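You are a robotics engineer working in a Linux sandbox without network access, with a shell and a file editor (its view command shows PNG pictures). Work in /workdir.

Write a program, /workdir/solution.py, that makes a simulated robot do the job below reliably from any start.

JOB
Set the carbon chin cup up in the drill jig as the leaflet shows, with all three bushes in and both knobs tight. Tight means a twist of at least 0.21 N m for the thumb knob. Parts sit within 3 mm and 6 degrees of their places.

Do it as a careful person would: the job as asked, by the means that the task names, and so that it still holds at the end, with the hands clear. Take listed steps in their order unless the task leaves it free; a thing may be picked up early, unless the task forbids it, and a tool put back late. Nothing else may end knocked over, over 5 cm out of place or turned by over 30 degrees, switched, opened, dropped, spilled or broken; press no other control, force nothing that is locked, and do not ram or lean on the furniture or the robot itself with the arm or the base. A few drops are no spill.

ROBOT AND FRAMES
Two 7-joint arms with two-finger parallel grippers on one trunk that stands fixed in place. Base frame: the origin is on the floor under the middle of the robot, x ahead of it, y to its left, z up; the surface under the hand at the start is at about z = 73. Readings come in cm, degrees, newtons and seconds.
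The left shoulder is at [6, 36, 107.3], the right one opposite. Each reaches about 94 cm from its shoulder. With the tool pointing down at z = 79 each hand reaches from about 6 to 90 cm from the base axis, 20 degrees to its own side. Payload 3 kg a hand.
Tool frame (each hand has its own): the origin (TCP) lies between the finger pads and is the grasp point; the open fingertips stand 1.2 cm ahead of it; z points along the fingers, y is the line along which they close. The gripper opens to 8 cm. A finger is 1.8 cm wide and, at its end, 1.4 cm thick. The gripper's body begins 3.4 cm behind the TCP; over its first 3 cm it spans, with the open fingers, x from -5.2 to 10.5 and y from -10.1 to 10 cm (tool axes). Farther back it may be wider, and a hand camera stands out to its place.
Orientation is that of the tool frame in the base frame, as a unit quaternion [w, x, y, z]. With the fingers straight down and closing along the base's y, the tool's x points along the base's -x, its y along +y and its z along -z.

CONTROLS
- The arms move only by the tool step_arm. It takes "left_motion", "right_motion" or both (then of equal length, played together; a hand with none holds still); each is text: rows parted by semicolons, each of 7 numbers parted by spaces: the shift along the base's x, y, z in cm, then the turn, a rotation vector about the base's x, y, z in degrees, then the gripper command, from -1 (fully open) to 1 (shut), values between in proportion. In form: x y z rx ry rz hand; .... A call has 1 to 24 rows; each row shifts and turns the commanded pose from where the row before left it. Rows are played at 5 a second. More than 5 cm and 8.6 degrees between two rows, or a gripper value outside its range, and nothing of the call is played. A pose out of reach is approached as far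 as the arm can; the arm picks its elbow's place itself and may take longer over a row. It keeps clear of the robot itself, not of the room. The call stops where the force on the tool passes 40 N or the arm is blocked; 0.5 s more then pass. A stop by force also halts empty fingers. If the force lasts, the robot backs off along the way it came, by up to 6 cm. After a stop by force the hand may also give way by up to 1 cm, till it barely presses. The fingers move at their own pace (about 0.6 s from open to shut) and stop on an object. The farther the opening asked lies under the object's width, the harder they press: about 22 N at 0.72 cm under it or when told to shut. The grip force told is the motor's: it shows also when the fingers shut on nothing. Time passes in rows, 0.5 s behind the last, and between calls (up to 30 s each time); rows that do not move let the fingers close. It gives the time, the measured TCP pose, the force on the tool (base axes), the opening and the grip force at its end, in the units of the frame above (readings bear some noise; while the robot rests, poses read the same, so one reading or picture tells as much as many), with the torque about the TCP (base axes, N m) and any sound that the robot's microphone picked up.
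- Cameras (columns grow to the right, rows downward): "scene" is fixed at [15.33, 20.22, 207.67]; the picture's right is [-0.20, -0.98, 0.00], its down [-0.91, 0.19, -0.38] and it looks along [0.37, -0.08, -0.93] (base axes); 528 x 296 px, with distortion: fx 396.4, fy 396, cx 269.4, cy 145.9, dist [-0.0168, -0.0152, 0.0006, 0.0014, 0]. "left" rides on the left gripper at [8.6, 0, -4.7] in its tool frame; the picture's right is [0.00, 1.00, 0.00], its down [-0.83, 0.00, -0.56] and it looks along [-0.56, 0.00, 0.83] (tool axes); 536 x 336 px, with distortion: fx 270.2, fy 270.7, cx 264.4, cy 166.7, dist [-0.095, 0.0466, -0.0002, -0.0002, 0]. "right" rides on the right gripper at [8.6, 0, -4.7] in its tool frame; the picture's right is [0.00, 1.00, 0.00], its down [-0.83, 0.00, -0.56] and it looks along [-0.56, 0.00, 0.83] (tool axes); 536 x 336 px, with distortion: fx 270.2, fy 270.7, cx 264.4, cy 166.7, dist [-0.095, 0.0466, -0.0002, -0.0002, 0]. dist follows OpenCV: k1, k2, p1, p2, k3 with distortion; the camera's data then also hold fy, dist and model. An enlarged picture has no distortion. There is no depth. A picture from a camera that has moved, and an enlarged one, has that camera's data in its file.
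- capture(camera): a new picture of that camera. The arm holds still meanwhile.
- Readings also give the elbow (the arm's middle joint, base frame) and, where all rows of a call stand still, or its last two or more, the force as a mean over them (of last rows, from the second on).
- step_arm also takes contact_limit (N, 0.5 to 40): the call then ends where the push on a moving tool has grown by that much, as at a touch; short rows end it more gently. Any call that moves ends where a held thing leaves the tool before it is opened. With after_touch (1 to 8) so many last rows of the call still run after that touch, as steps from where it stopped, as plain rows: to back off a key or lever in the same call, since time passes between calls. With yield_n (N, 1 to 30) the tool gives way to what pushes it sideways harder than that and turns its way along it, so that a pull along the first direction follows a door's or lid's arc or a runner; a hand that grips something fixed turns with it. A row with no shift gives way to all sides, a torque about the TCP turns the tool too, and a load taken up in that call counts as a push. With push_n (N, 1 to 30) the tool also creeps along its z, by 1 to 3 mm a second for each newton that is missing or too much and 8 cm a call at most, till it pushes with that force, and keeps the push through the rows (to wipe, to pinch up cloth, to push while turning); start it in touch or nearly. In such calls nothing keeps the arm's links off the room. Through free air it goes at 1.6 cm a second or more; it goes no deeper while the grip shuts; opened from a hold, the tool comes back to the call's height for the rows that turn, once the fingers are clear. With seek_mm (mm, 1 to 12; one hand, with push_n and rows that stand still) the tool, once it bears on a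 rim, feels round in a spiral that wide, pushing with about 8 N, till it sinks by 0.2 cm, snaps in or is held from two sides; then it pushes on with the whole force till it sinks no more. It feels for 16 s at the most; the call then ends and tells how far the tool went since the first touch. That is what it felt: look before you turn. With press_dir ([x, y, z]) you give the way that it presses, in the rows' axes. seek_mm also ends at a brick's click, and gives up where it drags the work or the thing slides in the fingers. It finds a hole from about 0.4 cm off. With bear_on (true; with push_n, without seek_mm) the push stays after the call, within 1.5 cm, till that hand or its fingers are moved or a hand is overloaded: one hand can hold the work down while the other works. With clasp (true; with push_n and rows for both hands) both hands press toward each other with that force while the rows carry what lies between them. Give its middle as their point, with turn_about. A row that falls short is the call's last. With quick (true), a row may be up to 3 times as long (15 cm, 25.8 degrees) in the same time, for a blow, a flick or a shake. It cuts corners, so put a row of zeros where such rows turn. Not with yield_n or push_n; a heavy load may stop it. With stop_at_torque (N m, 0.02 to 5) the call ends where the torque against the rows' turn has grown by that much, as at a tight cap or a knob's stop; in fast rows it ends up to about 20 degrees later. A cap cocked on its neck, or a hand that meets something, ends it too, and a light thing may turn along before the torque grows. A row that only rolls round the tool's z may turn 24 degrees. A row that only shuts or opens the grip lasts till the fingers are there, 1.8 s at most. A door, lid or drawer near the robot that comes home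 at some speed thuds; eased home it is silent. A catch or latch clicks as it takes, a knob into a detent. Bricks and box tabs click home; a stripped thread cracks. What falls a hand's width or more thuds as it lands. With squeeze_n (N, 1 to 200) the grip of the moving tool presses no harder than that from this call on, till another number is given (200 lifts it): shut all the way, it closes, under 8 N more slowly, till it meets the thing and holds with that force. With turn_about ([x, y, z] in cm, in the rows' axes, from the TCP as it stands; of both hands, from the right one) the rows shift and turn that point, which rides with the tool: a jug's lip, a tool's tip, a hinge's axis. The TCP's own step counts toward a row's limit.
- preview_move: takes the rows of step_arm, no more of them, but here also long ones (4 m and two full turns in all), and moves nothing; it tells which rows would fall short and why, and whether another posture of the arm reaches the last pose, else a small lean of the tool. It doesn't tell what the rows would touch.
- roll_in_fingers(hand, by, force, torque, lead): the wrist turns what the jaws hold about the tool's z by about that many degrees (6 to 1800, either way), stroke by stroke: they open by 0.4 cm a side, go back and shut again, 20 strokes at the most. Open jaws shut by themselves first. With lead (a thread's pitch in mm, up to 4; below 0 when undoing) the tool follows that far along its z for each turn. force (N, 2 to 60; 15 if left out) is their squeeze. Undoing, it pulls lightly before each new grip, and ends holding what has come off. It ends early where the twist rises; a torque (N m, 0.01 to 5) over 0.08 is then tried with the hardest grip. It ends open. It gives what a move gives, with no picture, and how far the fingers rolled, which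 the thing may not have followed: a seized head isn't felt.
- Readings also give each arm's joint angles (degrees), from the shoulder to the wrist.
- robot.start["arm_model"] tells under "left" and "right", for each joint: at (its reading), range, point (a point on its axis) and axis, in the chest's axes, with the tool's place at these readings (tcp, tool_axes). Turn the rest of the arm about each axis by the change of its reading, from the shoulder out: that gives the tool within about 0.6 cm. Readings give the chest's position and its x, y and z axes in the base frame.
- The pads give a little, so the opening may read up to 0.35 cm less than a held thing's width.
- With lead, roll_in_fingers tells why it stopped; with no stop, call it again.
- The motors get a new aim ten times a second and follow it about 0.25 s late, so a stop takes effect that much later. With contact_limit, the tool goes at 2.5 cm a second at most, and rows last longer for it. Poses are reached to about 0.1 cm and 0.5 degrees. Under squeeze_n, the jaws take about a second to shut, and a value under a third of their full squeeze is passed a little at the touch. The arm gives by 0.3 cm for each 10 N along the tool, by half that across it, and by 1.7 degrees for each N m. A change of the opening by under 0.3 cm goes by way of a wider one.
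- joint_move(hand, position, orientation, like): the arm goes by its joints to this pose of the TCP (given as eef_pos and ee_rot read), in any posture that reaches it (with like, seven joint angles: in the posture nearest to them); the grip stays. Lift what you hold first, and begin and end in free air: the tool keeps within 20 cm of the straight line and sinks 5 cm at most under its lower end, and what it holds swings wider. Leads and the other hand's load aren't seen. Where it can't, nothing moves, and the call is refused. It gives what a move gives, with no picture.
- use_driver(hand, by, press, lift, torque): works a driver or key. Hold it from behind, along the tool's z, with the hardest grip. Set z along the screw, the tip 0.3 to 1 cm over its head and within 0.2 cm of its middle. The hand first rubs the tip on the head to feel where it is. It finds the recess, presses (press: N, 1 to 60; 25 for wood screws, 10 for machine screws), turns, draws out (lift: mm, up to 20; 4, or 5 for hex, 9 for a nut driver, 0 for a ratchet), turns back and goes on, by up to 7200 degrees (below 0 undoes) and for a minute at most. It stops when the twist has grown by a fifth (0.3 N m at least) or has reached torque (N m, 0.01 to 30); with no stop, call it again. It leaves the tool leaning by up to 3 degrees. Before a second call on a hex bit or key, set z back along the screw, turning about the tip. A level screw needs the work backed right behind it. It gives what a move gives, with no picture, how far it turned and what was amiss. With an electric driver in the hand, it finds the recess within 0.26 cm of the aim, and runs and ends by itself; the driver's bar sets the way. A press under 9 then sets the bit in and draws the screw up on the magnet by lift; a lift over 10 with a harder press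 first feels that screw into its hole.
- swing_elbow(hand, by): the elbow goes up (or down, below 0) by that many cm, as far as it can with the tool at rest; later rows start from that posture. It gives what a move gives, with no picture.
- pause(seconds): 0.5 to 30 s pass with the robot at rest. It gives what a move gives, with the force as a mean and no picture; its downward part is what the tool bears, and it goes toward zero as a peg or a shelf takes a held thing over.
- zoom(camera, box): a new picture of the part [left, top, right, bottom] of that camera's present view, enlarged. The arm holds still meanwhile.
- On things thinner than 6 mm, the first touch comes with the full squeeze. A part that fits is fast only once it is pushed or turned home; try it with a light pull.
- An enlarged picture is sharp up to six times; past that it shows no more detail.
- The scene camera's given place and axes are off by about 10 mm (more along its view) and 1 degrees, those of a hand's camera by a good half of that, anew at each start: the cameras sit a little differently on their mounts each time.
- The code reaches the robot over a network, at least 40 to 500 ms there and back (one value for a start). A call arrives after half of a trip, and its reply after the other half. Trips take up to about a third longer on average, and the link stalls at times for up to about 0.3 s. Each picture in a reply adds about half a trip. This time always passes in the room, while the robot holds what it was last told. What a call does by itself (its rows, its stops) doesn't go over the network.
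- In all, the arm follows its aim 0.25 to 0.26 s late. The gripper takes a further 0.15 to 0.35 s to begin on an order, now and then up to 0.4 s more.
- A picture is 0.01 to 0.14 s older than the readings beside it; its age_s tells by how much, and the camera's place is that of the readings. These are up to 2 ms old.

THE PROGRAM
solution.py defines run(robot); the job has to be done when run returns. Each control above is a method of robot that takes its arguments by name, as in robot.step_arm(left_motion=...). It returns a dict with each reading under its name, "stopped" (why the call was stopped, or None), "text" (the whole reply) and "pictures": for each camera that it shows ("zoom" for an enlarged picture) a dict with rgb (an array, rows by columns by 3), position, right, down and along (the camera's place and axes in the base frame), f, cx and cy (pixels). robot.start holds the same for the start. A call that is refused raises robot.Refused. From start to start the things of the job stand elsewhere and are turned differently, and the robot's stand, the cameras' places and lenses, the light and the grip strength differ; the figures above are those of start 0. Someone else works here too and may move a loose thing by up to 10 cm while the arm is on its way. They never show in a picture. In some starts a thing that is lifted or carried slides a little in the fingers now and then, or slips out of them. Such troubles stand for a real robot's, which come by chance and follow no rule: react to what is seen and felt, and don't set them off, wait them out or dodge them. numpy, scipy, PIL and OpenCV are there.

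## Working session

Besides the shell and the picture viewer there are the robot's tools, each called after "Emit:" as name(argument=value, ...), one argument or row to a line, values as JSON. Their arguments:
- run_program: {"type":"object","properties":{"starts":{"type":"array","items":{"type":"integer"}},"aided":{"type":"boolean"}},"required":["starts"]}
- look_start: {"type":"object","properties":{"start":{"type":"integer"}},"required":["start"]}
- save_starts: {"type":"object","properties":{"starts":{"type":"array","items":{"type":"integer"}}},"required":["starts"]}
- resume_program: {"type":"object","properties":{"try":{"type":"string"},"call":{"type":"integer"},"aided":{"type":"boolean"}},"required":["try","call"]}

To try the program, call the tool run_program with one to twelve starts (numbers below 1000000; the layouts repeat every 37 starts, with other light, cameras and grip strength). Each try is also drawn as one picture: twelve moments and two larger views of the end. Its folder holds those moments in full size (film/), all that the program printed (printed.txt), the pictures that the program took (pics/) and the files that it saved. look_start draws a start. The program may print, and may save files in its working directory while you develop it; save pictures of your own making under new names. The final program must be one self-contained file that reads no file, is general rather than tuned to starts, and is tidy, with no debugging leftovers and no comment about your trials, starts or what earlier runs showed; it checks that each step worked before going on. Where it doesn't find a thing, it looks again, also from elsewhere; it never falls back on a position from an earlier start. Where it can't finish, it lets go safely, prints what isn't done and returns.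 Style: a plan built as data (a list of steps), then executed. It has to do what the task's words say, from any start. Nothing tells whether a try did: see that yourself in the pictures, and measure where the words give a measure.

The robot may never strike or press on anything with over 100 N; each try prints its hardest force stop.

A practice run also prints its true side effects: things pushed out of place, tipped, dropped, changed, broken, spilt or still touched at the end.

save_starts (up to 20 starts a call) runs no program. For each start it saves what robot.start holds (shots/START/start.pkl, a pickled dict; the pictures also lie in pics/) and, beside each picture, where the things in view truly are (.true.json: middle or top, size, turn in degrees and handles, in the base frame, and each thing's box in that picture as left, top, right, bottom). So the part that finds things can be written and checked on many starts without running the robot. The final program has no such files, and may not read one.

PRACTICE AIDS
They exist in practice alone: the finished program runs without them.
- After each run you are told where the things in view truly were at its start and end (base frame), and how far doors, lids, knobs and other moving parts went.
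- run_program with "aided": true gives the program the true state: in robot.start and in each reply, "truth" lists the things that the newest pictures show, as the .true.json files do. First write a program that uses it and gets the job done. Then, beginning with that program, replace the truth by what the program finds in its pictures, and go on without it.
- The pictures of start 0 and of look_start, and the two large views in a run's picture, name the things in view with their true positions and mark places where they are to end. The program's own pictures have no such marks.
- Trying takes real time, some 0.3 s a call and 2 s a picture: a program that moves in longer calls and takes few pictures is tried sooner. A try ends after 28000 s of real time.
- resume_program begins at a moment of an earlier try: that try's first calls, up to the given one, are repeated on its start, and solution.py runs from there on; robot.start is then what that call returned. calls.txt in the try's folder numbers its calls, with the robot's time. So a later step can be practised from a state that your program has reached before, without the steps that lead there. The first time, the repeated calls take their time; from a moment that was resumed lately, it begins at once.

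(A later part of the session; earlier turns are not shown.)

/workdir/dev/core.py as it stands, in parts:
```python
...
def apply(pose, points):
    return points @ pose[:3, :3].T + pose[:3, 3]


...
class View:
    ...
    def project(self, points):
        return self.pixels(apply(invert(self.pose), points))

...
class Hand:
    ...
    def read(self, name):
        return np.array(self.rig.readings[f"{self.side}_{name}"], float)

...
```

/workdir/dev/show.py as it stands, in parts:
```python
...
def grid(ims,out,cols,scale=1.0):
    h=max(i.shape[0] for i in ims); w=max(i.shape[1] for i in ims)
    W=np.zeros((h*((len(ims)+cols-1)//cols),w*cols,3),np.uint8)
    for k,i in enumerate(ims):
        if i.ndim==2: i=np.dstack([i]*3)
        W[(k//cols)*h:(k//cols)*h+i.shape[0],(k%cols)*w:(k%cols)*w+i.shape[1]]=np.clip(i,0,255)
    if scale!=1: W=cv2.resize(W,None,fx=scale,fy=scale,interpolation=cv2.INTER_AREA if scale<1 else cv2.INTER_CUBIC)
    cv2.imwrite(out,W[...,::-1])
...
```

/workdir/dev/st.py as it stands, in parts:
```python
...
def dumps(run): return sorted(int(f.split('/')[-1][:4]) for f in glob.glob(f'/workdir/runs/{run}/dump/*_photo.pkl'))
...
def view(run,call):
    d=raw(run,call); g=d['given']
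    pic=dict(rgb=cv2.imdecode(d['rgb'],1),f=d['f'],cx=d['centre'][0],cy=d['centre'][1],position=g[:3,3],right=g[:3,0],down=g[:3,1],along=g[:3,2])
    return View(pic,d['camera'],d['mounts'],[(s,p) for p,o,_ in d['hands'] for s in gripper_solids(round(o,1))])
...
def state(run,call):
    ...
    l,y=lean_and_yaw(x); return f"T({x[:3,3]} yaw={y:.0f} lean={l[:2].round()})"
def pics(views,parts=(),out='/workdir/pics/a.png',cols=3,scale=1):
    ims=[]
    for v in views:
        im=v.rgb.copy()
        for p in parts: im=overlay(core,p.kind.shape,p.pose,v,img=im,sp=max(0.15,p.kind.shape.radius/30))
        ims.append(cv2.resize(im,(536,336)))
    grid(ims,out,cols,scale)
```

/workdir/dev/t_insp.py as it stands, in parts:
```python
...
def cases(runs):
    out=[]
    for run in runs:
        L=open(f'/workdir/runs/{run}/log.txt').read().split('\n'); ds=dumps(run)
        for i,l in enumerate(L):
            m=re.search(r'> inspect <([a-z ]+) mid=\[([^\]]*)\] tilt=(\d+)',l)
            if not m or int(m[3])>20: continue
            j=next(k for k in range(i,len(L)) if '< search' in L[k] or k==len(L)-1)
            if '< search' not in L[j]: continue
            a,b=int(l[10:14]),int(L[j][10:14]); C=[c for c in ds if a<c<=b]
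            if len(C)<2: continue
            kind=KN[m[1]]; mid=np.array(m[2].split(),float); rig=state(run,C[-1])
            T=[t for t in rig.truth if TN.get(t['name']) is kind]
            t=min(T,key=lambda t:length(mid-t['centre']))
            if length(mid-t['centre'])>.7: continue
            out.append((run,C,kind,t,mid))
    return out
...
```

Emit:
run_program(
  starts=[20,21,22,23,24,25,26],
)

```text
start 20: the program ran to its end; ended at 1447 s after 544 calls; force stops 0; side effects: none; picture: runs/023_start20/film.png
truly, at the start (base frame, cm): dowel pin middle [50.8, 4.1, 75.8], turned -138.0 degrees; dowel pin middle [79.8, 7.5, 75.8], turned -82.0 degrees; green form middle [71.1, 21.6, 76.1], turned 28.0 degrees; carbon chin cup middle [50.2, 11.7, 75.5], turned -30.0 degrees; drill template middle [84.2, -22.9, 74.4], turned -15.0 degrees; red drill bush middle [59.0, -15.3, 75.2], turned -108.0 degrees; yellow drill bush middle [65.6, -30.3, 75.2], turned 83.0 degrees; red drill bush middle [48.4, -15.5, 74.2], turned 124.0 degrees; thumb knob middle [68.3, -14.5, 75.1], turned -80.0 degrees; thumb knob middle [48.5, -6.9, 74.2], turned -110.0 degrees; drill jig base middle [64.3, 2.0, 78.7], turned -90.0 degrees; drill jig kit board middle [65.8, 2.0, 74.2], turned -90.0 degrees
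truly, at the end (base frame, cm): dowel pin middle [64.2, 8.4, 76.5], turned -138.0 degrees; dowel pin middle [64.2, -4.4, 76.5], turned 175.0 degrees; green form middle [64.3, 2.1, 78.2], turned -90.0 degrees; carbon chin cup middle [64.3, 2.0, 79.2], turned -90.0 degrees; drill template middle [64.2, 2.0, 81.6], turned 90.0 degrees; red drill bush middle [64.2, 4.7, 82.2], turned -17.0 degrees; yellow drill bush middle [64.2, 2.0, 82.2], turned 143.0 degrees; red drill bush middle [64.2, -0.7, 82.2], turned -116.0 degrees; thumb knob middle [64.3, -7.8, 83.3], turned -99.0 degrees; thumb knob middle [64.2, 11.8, 83.3], turned -138.0 degrees
the knob took a twist of 0.36 N m
right knob on its stud: the thumb knob has moved
right knob on its stud: the thumb knob is not where it was seen
the knob took a twist of 0.35 N m
t=1446 calls=544 cpu=203

start 21: the program ran to its end; ended at 1408 s after 503 calls; force stops 0; side effects: none; picture: runs/023_start21/film.png
truly, at the start (base frame, cm): dowel pin middle [50.1, 11.0, 75.8], turned 136.0 degrees; green form middle [72.4, 20.5, 76.1], turned -88.0 degrees; carbon chin cup middle [55.2, 33.1, 75.5], turned 166.0 degrees; drill template middle [74.9, -24.7, 74.6], turned -40.0 degrees; red drill bush middle [56.0, -7.6, 75.2], turned -28.0 degrees; yellow drill bush middle [45.3, -18.4, 75.2], turned -118.0 degrees; red drill bush middle [47.5, -26.5, 75.2], turned 42.0 degrees; thumb knob middle [42.7, -7.2, 74.6], turned 84.0 degrees; thumb knob middle [72.7, -12.2, 75.1], turned -48.0 degrees; drill jig base middle [59.3, 7.0, 78.7], turned -90.0 degrees; drill jig kit board middle [60.8, 7.0, 74.2], turned -90.0 degrees; drill jig leaflet middle [91.1, 17.8, 86.3], turned -94.0 degrees
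truly, at the end (base frame, cm): dowel pin middle [59.3, 13.4, 76.5], turned 107.0 degrees; dowel pin middle [59.3, 0.6, 76.5], turned 140.0 degrees; green form middle [59.3, 7.0, 78.2], turned -90.0 degrees; carbon chin cup middle [59.3, 6.9, 79.2], turned 91.0 degrees; drill template middle [59.2, 7.0, 81.6], turned -90.0 degrees; red drill bush middle [59.2, 9.7, 82.2], turned 0.0 degrees; yellow drill bush middle [59.2, 7.0, 82.2], turned -59.0 degrees; red drill bush middle [59.2, 4.4, 82.2], turned 132.0 degrees; thumb knob middle [59.2, 16.8, 83.3], turned -170.0 degrees; thumb knob middle [59.3, -2.8, 83.3], turned -58.0 degrees
left red bush into the template: the red bush has moved
left red bush into the template: the red bush is not where it was seen
the knob took a twist of 0.37 N m
the knob took a twist of 0.33 N m
t=1408 calls=503 cpu=207

start 22: the program ran to its end; ended at 1369 s after 455 calls; force stops 0; side effects: none; picture: runs/023_start22/film.png
truly, at the start (base frame, cm): dowel pin middle [42.1, 20.7, 75.8], turned -46.0 degrees; dowel pin middle [49.3, 20.5, 75.8], turned -32.0 degrees; green form middle [65.9, 3.9, 76.1], turned -68.0 degrees; carbon chin cup middle [43.8, 30.2, 75.5], turned -165.0 degrees; drill template middle [72.5, -25.4, 74.5], turned -174.0 degrees; red drill bush middle [50.7, -21.1, 75.2], turned 38.0 degrees; yellow drill bush middle [45.6, -12.1, 75.2], turned 137.0 degrees; red drill bush middle [69.9, -13.1, 75.2], turned 148.0 degrees; thumb knob middle [44.2, 3.7, 75.1], turned -15.0 degrees; thumb knob middle [38.0, -21.6, 74.1], turned 159.0 degrees; drill jig base middle [54.3, -3.0, 78.7], turned -90.0 degrees; drill jig kit board middle [55.8, -3.0, 74.2], turned -90.0 degrees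; drill jig leaflet middle [85.4, 0.8, 86.3], turned -91.0 degrees
truly, at the end (base frame, cm): dowel pin middle [54.2, -9.4, 76.5], turned 31.0 degrees; dowel pin middle [54.3, 3.4, 76.5], turned -62.0 degrees; green form middle [54.2, -3.0, 78.2], turned -90.0 degrees; carbon chin cup middle [54.2, -3.0, 79.2], turned 90.0 degrees; drill template middle [54.2, -3.0, 81.6], turned -90.0 degrees; red drill bush middle [54.2, -5.7, 82.2], turned 109.0 degrees; yellow drill bush middle [54.2, -3.0, 82.2], turned 87.0 degrees; red drill bush middle [54.2, -0.3, 82.2], turned -139.0 degrees; thumb knob middle [54.3, 6.8, 83.3], turned 10.0 degrees; thumb knob middle [54.1, -12.8, 83.3], turned -129.0 degrees
the knob took a twist of 0.33 N m
the knob took a twist of 0.33 N m
t=1369 calls=455 cpu=180

start 23: the program ran to its end; ended at 1338 s after 486 calls; force stops 0; side effects: none; picture: runs/023_start23/film.png
truly, at the start (base frame, cm): dowel pin middle [43.5, 26.9, 74.8], turned -69.0 degrees; dowel pin middle [42.4, 36.5, 74.8], turned 160.0 degrees; green form middle [69.4, 45.6, 76.1], turned 158.0 degrees; carbon chin cup middle [62.9, 35.1, 75.5], turned 1.0 degrees; drill template middle [72.6, 5.6, 74.6], turned 103.0 degrees; red drill bush middle [56.7, -8.9, 75.2], turned 18.0 degrees; yellow drill bush middle [75.8, -16.2, 75.2], turned -180.0 degrees; red drill bush middle [53.7, -18.2, 75.2], turned -28.0 degrees; thumb knob middle [65.8, -18.0, 75.1], turned -113.0 degrees; thumb knob middle [47.3, -18.1, 75.1], turned 6.0 degrees; drill jig base middle [59.3, 17.0, 78.7], turned -90.0 degrees; drill jig kit board middle [60.8, 17.0, 74.2], turned -90.0 degrees
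truly, at the end (base frame, cm): dowel pin middle [59.2, 23.4, 76.5], turned -116.0 degrees; dowel pin middle [59.1, 10.6, 76.5], turned -153.0 degrees; green form middle [59.1, 17.0, 78.2], turned 90.0 degrees; carbon chin cup middle [59.1, 16.9, 79.2], turned -89.0 degrees; drill template middle [59.2, 17.0, 81.6], turned 90.0 degrees; red drill bush middle [59.2, 19.7, 82.2], turned 32.0 degrees; yellow drill bush middle [59.2, 16.9, 82.2], turned -153.0 degrees; red drill bush middle [59.2, 14.3, 82.2], turned -27.0 degrees; thumb knob middle [59.3, 26.8, 83.3], turned -170.0 degrees; thumb knob middle [59.2, 7.2, 83.3], turned -29.0 degrees
chin cup on the form: the chin cup left the fingers
the knob took a twist of 0.35 N m
the knob took a twist of 0.35 N m
t=1338 calls=486 cpu=188

start 24: the program ran to its end; ended at 1250 s after 501 calls; force stops 0; side effects: none; picture: runs/023_start24/film.png
truly, at the start (base frame, cm): green form middle [71.9, 32.1, 76.1], turned -84.0 degrees; carbon chin cup middle [49.8, 36.8, 75.5], turned 133.0 degrees; drill template middle [71.6, -22.8, 74.6], turned -90.0 degrees; red drill bush middle [43.3, 6.4, 74.2], turned -163.0 degrees; yellow drill bush middle [56.3, -16.5, 75.2], turned 70.0 degrees; red drill bush middle [60.9, -6.4, 75.2], turned -168.0 degrees; thumb knob middle [45.6, -3.3, 75.1], turned -92.0 degrees; thumb knob middle [61.0, -21.8, 75.1], turned -170.0 degrees; drill jig base middle [59.3, 12.0, 78.7], turned -90.0 degrees; drill jig kit board middle [60.8, 12.0, 74.2], turned -90.0 degrees; drill jig leaflet middle [92.1, 13.0, 86.3], turned -94.0 degrees
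truly, at the end (base frame, cm): dowel pin middle [59.3, 5.6, 76.5], turned -61.0 degrees; dowel pin middle [59.2, 18.4, 76.5], turned -12.0 degrees; green form middle [59.3, 12.0, 78.2], turned -90.0 degrees; carbon chin cup middle [59.3, 11.9, 79.2], turned 90.0 degrees; drill template middle [59.2, 12.0, 81.6], turned -90.0 degrees; red drill bush middle [59.2, 14.7, 82.2], turned 122.0 degrees; yellow drill bush middle [59.2, 12.0, 82.2], turned 144.0 degrees; red drill bush middle [59.2, 9.3, 82.2], turned -142.0 degrees; thumb knob middle [59.2, 21.8, 83.3], turned -134.0 degrees; thumb knob middle [59.3, 2.2, 83.3], turned -169.0 degrees
chin cup on the form: the chin cup has moved
chin cup on the form: the chin cup is not where it was seen
the knob took a twist of 0.34 N m
the knob took a twist of 0.34 N m
t=1250 calls=501 cpu=194

start 25: the program ran to its end; ended at 1614 s after 589 calls; force stops 0; side effects: none; picture: runs/023_start25/film.png
truly, at the start (base frame, cm): dowel pin middle [47.4, 9.2, 73.6], turned 90.0 degrees; dowel pin middle [78.1, 3.7, 75.8], turned 164.0 degrees; green form middle [69.3, 31.2, 76.1], turned 77.0 degrees; carbon chin cup middle [56.9, 24.7, 75.5], turned 10.0 degrees; drill template middle [76.1, -14.6, 74.6], turned -83.0 degrees; red drill bush middle [54.1, 0.6, 75.2], turned -7.0 degrees; yellow drill bush middle [81.3, -29.9, 75.2], turned 167.0 degrees; red drill bush middle [61.5, -28.6, 75.2], turned -11.0 degrees; thumb knob middle [50.6, -28.4, 75.1], turned -71.0 degrees; thumb knob middle [51.6, -3.9, 75.1], turned -81.0 degrees; drill jig base middle [64.3, -3.0, 78.7], turned -90.0 degrees; drill jig kit board middle [65.8, -3.0, 74.2], turned -90.0 degrees
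truly, at the end (base frame, cm): dowel pin middle [64.3, -9.4, 76.5], turned 20.0 degrees; dowel pin middle [64.3, 3.4, 76.5], turned -72.0 degrees; green form middle [64.3, -3.0, 78.2], turned 90.0 degrees; carbon chin cup middle [64.4, -3.0, 79.2], turned -90.0 degrees; drill template middle [64.2, -3.0, 81.6], turned -90.0 degrees; red drill bush middle [64.3, -0.3, 82.2], turned 67.0 degrees; yellow drill bush middle [64.2, -3.0, 82.2], turned -104.0 degrees; red drill bush middle [64.2, -5.7, 82.2], turned 49.0 degrees; thumb knob middle [64.3, -12.8, 83.3], turned -63.0 degrees; thumb knob middle [64.3, 6.8, 83.3], turned -27.0 degrees
chin cup on the form: the chin cup has moved
chin cup on the form: the chin cup is not where it was seen
the knob took a twist of 0.34 N m
the knob took a twist of 0.34 N m
t=1614 calls=589 cpu=226

start 26: the program ran to its end; ended at 1430 s after 542 calls; force stops 0; side effects: none; picture: runs/023_start26/film.png
truly, at the start (base frame, cm): dowel pin middle [79.5, 18.8, 73.6], turned -89.0 degrees; dowel pin middle [70.0, 9.6, 75.8], turned -114.0 degrees; green form middle [65.4, 40.3, 76.1], turned -105.0 degrees; carbon chin cup middle [47.4, 28.6, 75.5], turned 70.0 degrees; drill template middle [75.6, -13.8, 74.6], turned -75.0 degrees; red drill bush middle [49.9, 8.9, 75.2], turned -100.0 degrees; yellow drill bush middle [62.7, -14.9, 75.2], turned -167.0 degrees; red drill bush middle [57.7, -22.3, 74.2], turned -110.0 degrees; thumb knob middle [47.2, 13.1, 75.1], turned 176.0 degrees; thumb knob middle [62.0, -2.3, 75.1], turned -60.0 degrees; drill jig base middle [59.3, 17.0, 78.7], turned -90.0 degrees; drill jig kit board middle [60.8, 17.0, 74.2], turned -90.0 degrees
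truly, at the end (base frame, cm): dowel pin middle [59.3, 10.6, 76.5], turned -137.0 degrees; dowel pin middle [59.3, 23.4, 76.5], turned -128.0 degrees; green form middle [59.3, 17.0, 78.2], turned -90.0 degrees; carbon chin cup middle [59.3, 17.0, 79.2], turned 91.0 degrees; drill template middle [59.3, 17.0, 81.6], turned -90.0 degrees; red drill bush middle [59.3, 19.7, 82.2], turned -158.0 degrees; yellow drill bush middle [59.2, 17.0, 82.2], turned 132.0 degrees; red drill bush middle [59.2, 14.3, 82.2], turned -95.0 degrees; thumb knob middle [59.3, 26.8, 83.3], turned 164.0 degrees; thumb knob middle [59.3, 7.2, 83.3], turned -49.0 degrees
template on the posts: the drill template left the fingers
the knob took a twist of 0.39 N m
the knob took a twist of 0.39 N m
t=1430 calls=542 cpu=207
```

```bash
cd /workdir; ls pics | head -50; ls runs | head -20; ls runs/023_start26; cat runs/023_start26/printed.txt
```

```text
a.png
b.png
d_cup.png
d_knob.png
d_red.png
d_yellow.png
leaf.png
scenes0.png
scenes1.png
002_start0
003_start0
004_start0
004_start1
004_start2
005_start0
006_start0
007_start0
008_start11
008_start13
008_start14
008_start15
008_start17
008_start18
008_start2
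008_start3
008_start4
008_start7
008_start8
008_start9
calls.txt
dbg
dump
film
film.png
log.txt
pics
printed.txt
solution.py
template on the posts: the drill template left the fingers
the knob took a twist of 0.39 N m
the knob took a twist of 0.39 N m
t=1430 calls=542 cpu=207
```

View /workdir/runs/023_start26/film.png

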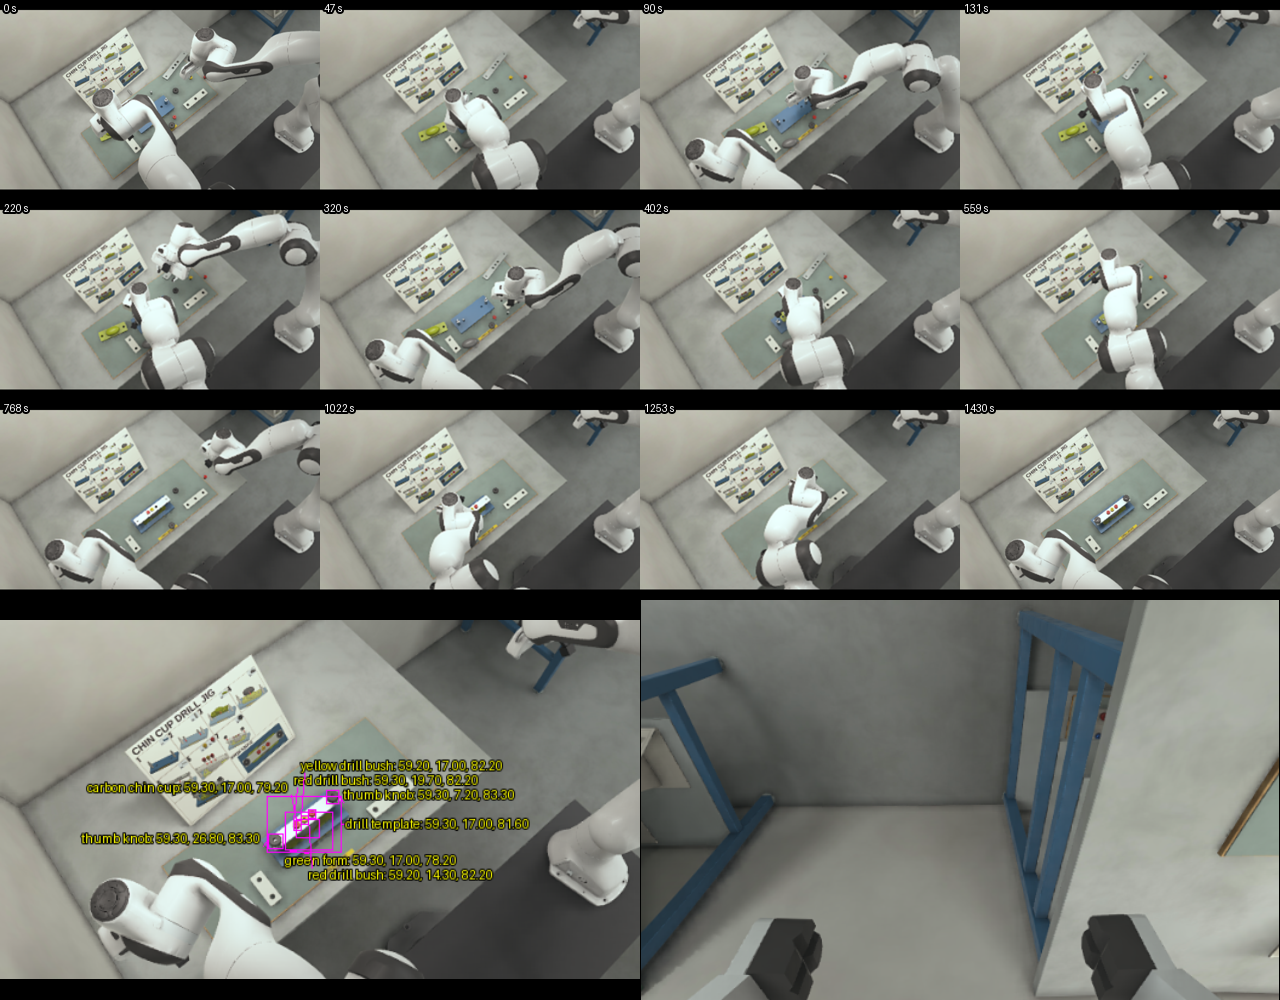

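```bash
cd /workdir; dev/py - <<'E'
import sys; sys.path.insert(0,'dev')
from st import *
import os
ims=[]
runs=sorted(os.path.basename(r) for r in glob.glob('runs/02[023]_*'))
for run in runs:
    L=open(f'runs/{run}/log.txt').read().split('\n')
    c=[int(l[10:14]) for l in L if 'done: jig found' in l][0]
    v=view(run,max(d for d in dumps(run) if d<=c)); rig=state(run,min(d for d in dumps(run) if d>c))
    pose=rig.bench.leaflet[0][1]
    u,w=np.meshgrid(np.linspace(21,-21,400),np.linspace(1,0,280))
    P=np.dstack([u,-15.2*w,26.5*w])
    im=cv2.remap(v.rgb,v.project(apply(pose,P)).astype(np.float32),None,cv2.INTER_CUBIC)
    cv2.putText(im,run[4:],(2,275),0,0.5,(255,0,255),1); ims.append(im)
grid(ims,'/workdir/pics/a.png',5,1)
E
```

```text
(no output)
```

View /workdir/pics/a.png

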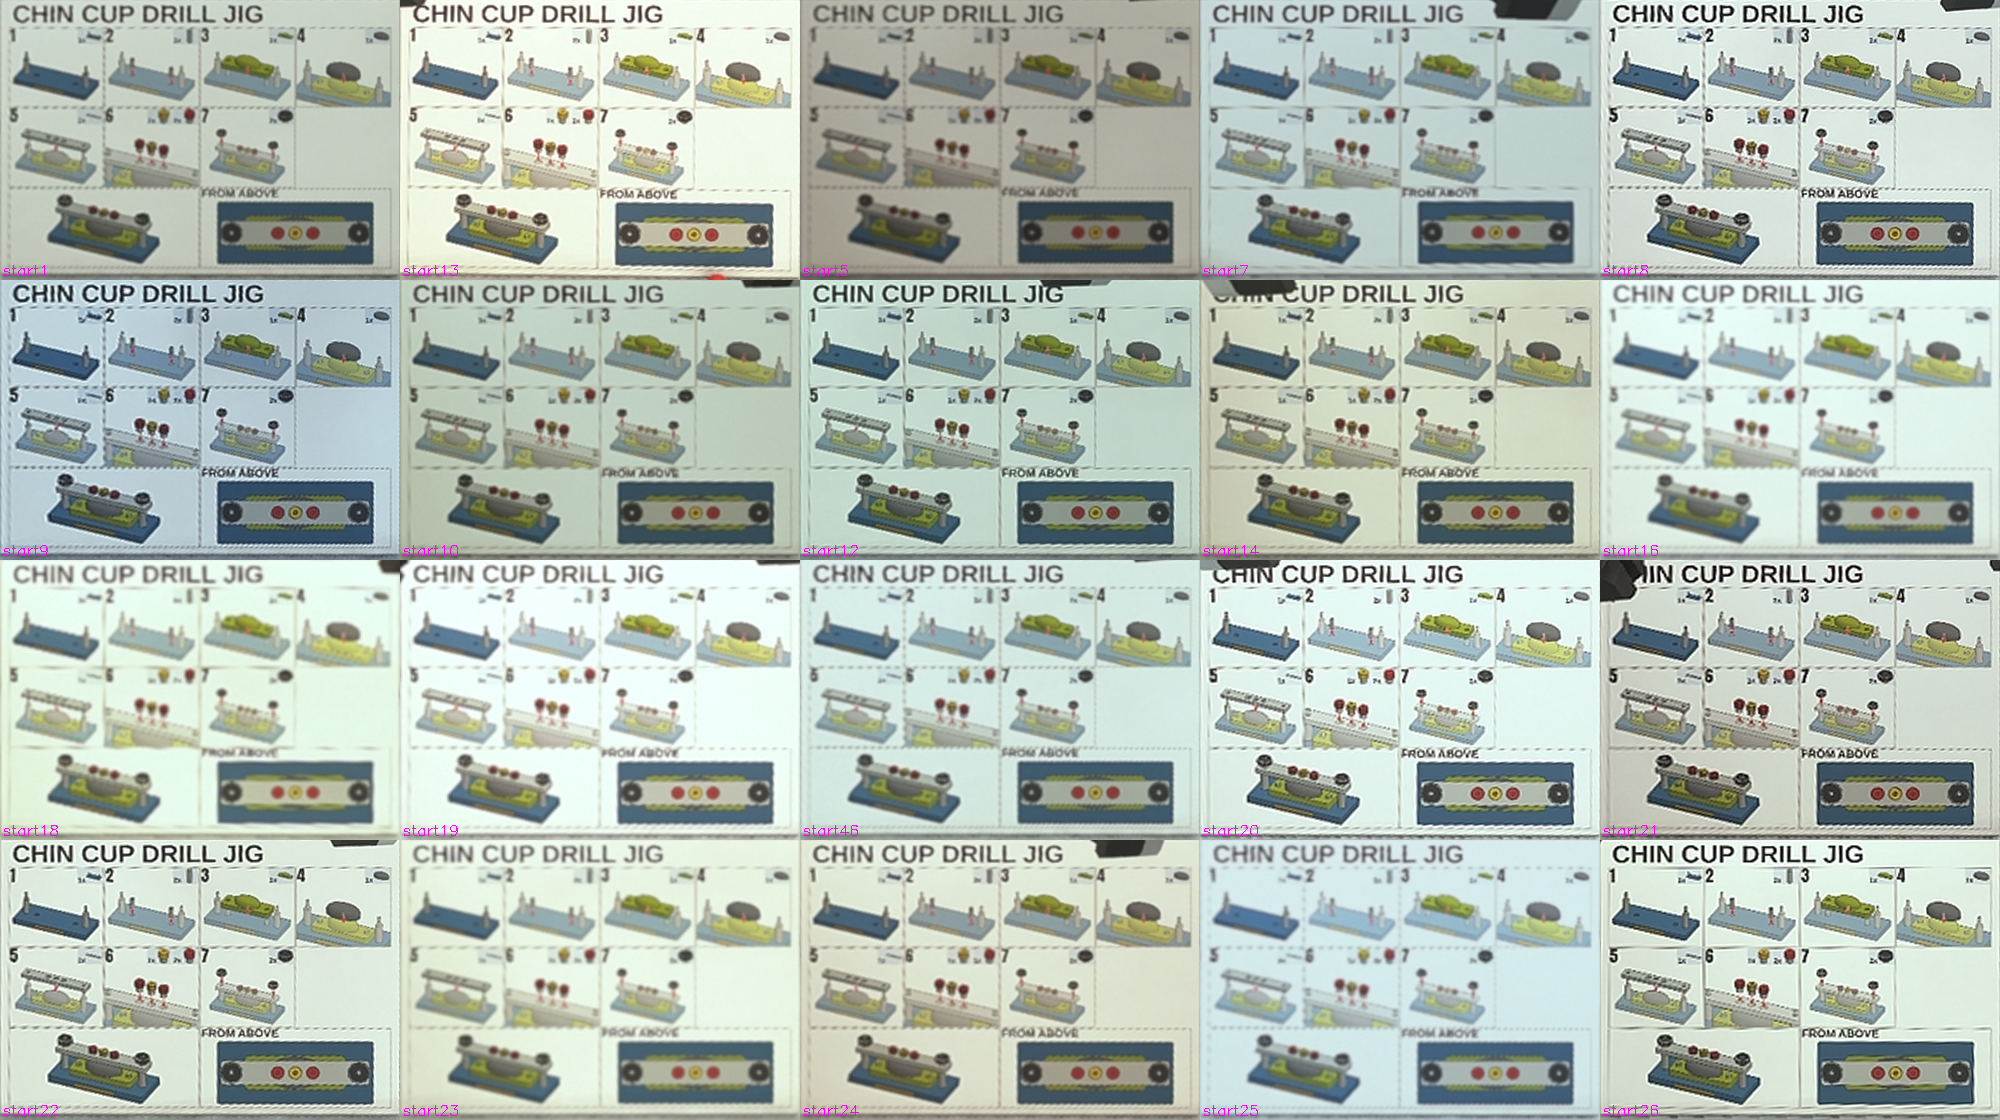

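View /workdir/pics/leaf.png

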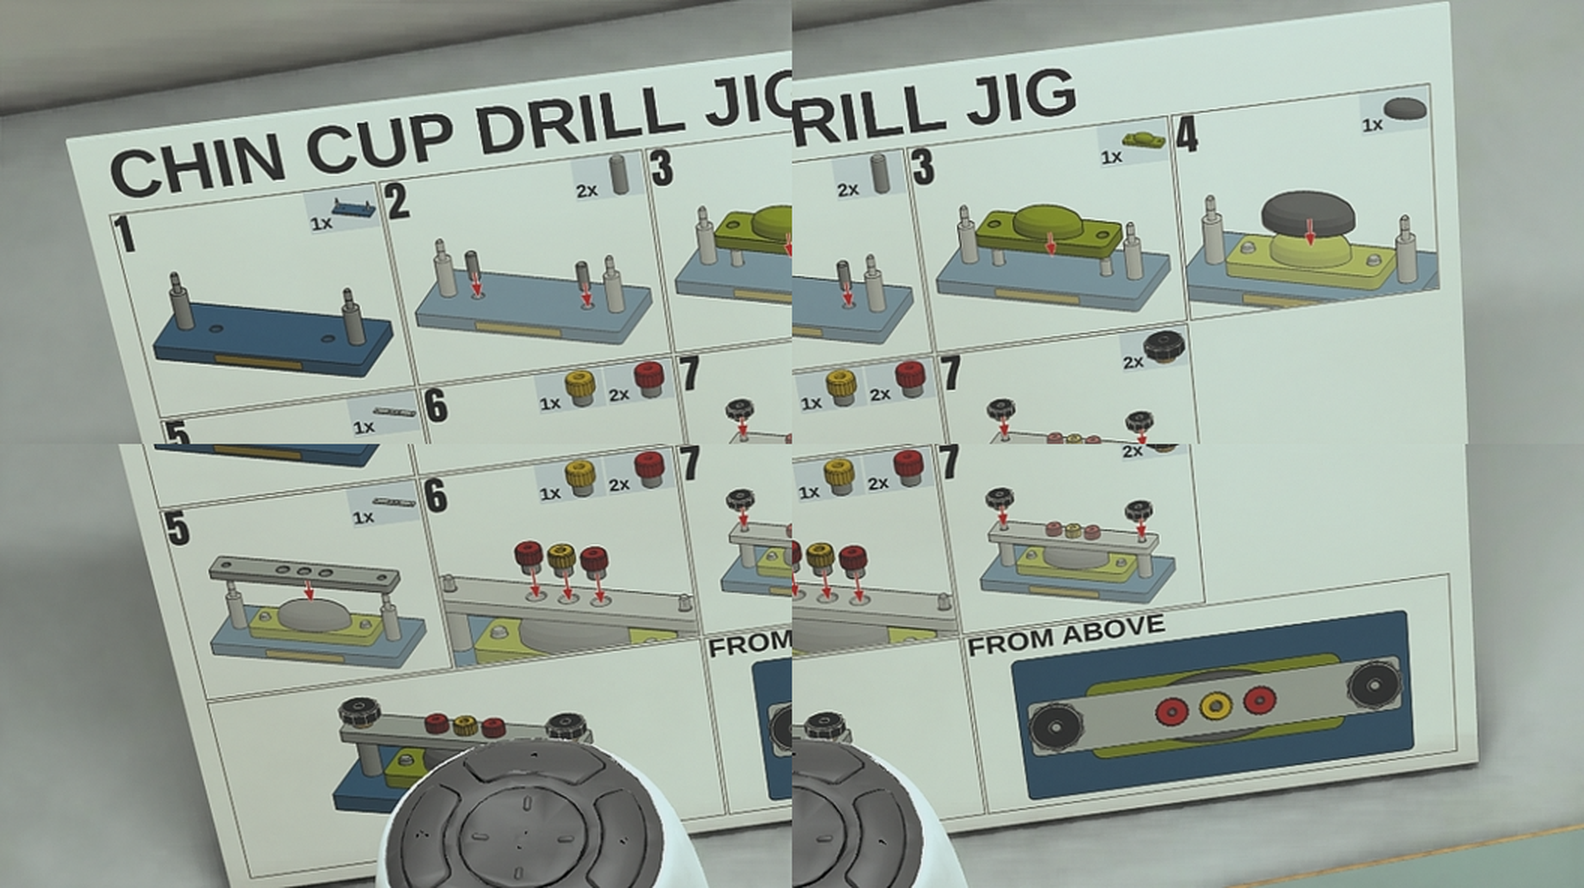

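```bash
cd /workdir; cat dev/build.sh; wc -l src/*.py; ls runs | tail -20; cp -r src dev/src_ctx7
```

```text
#!/bin/bash
# build.sh [final]
cd /workdir; cat src/*.py > dev/core.py
if [ "$1" = final ]; then cp dev/core.py solution.py; else cat dev/core.py dev/debug.py > solution.py; fi
  194 src/10_geometry.py
   89 src/15_cues.py
  136 src/20_kit.py
  219 src/30_vision.py
  250 src/40_bench.py
  306 src/50_arms.py
  218 src/60_planning.py
  404 src/70_skills.py
   67 src/80_plan.py
 1883 total
020_start5
020_start7
020_start8
020_start9
021_start46
021_start9
022_start10
022_start12
022_start14
022_start16
022_start18
022_start19
022_start46
023_start20
023_start21
023_start22
023_start23
023_start24
023_start25
023_start26
```

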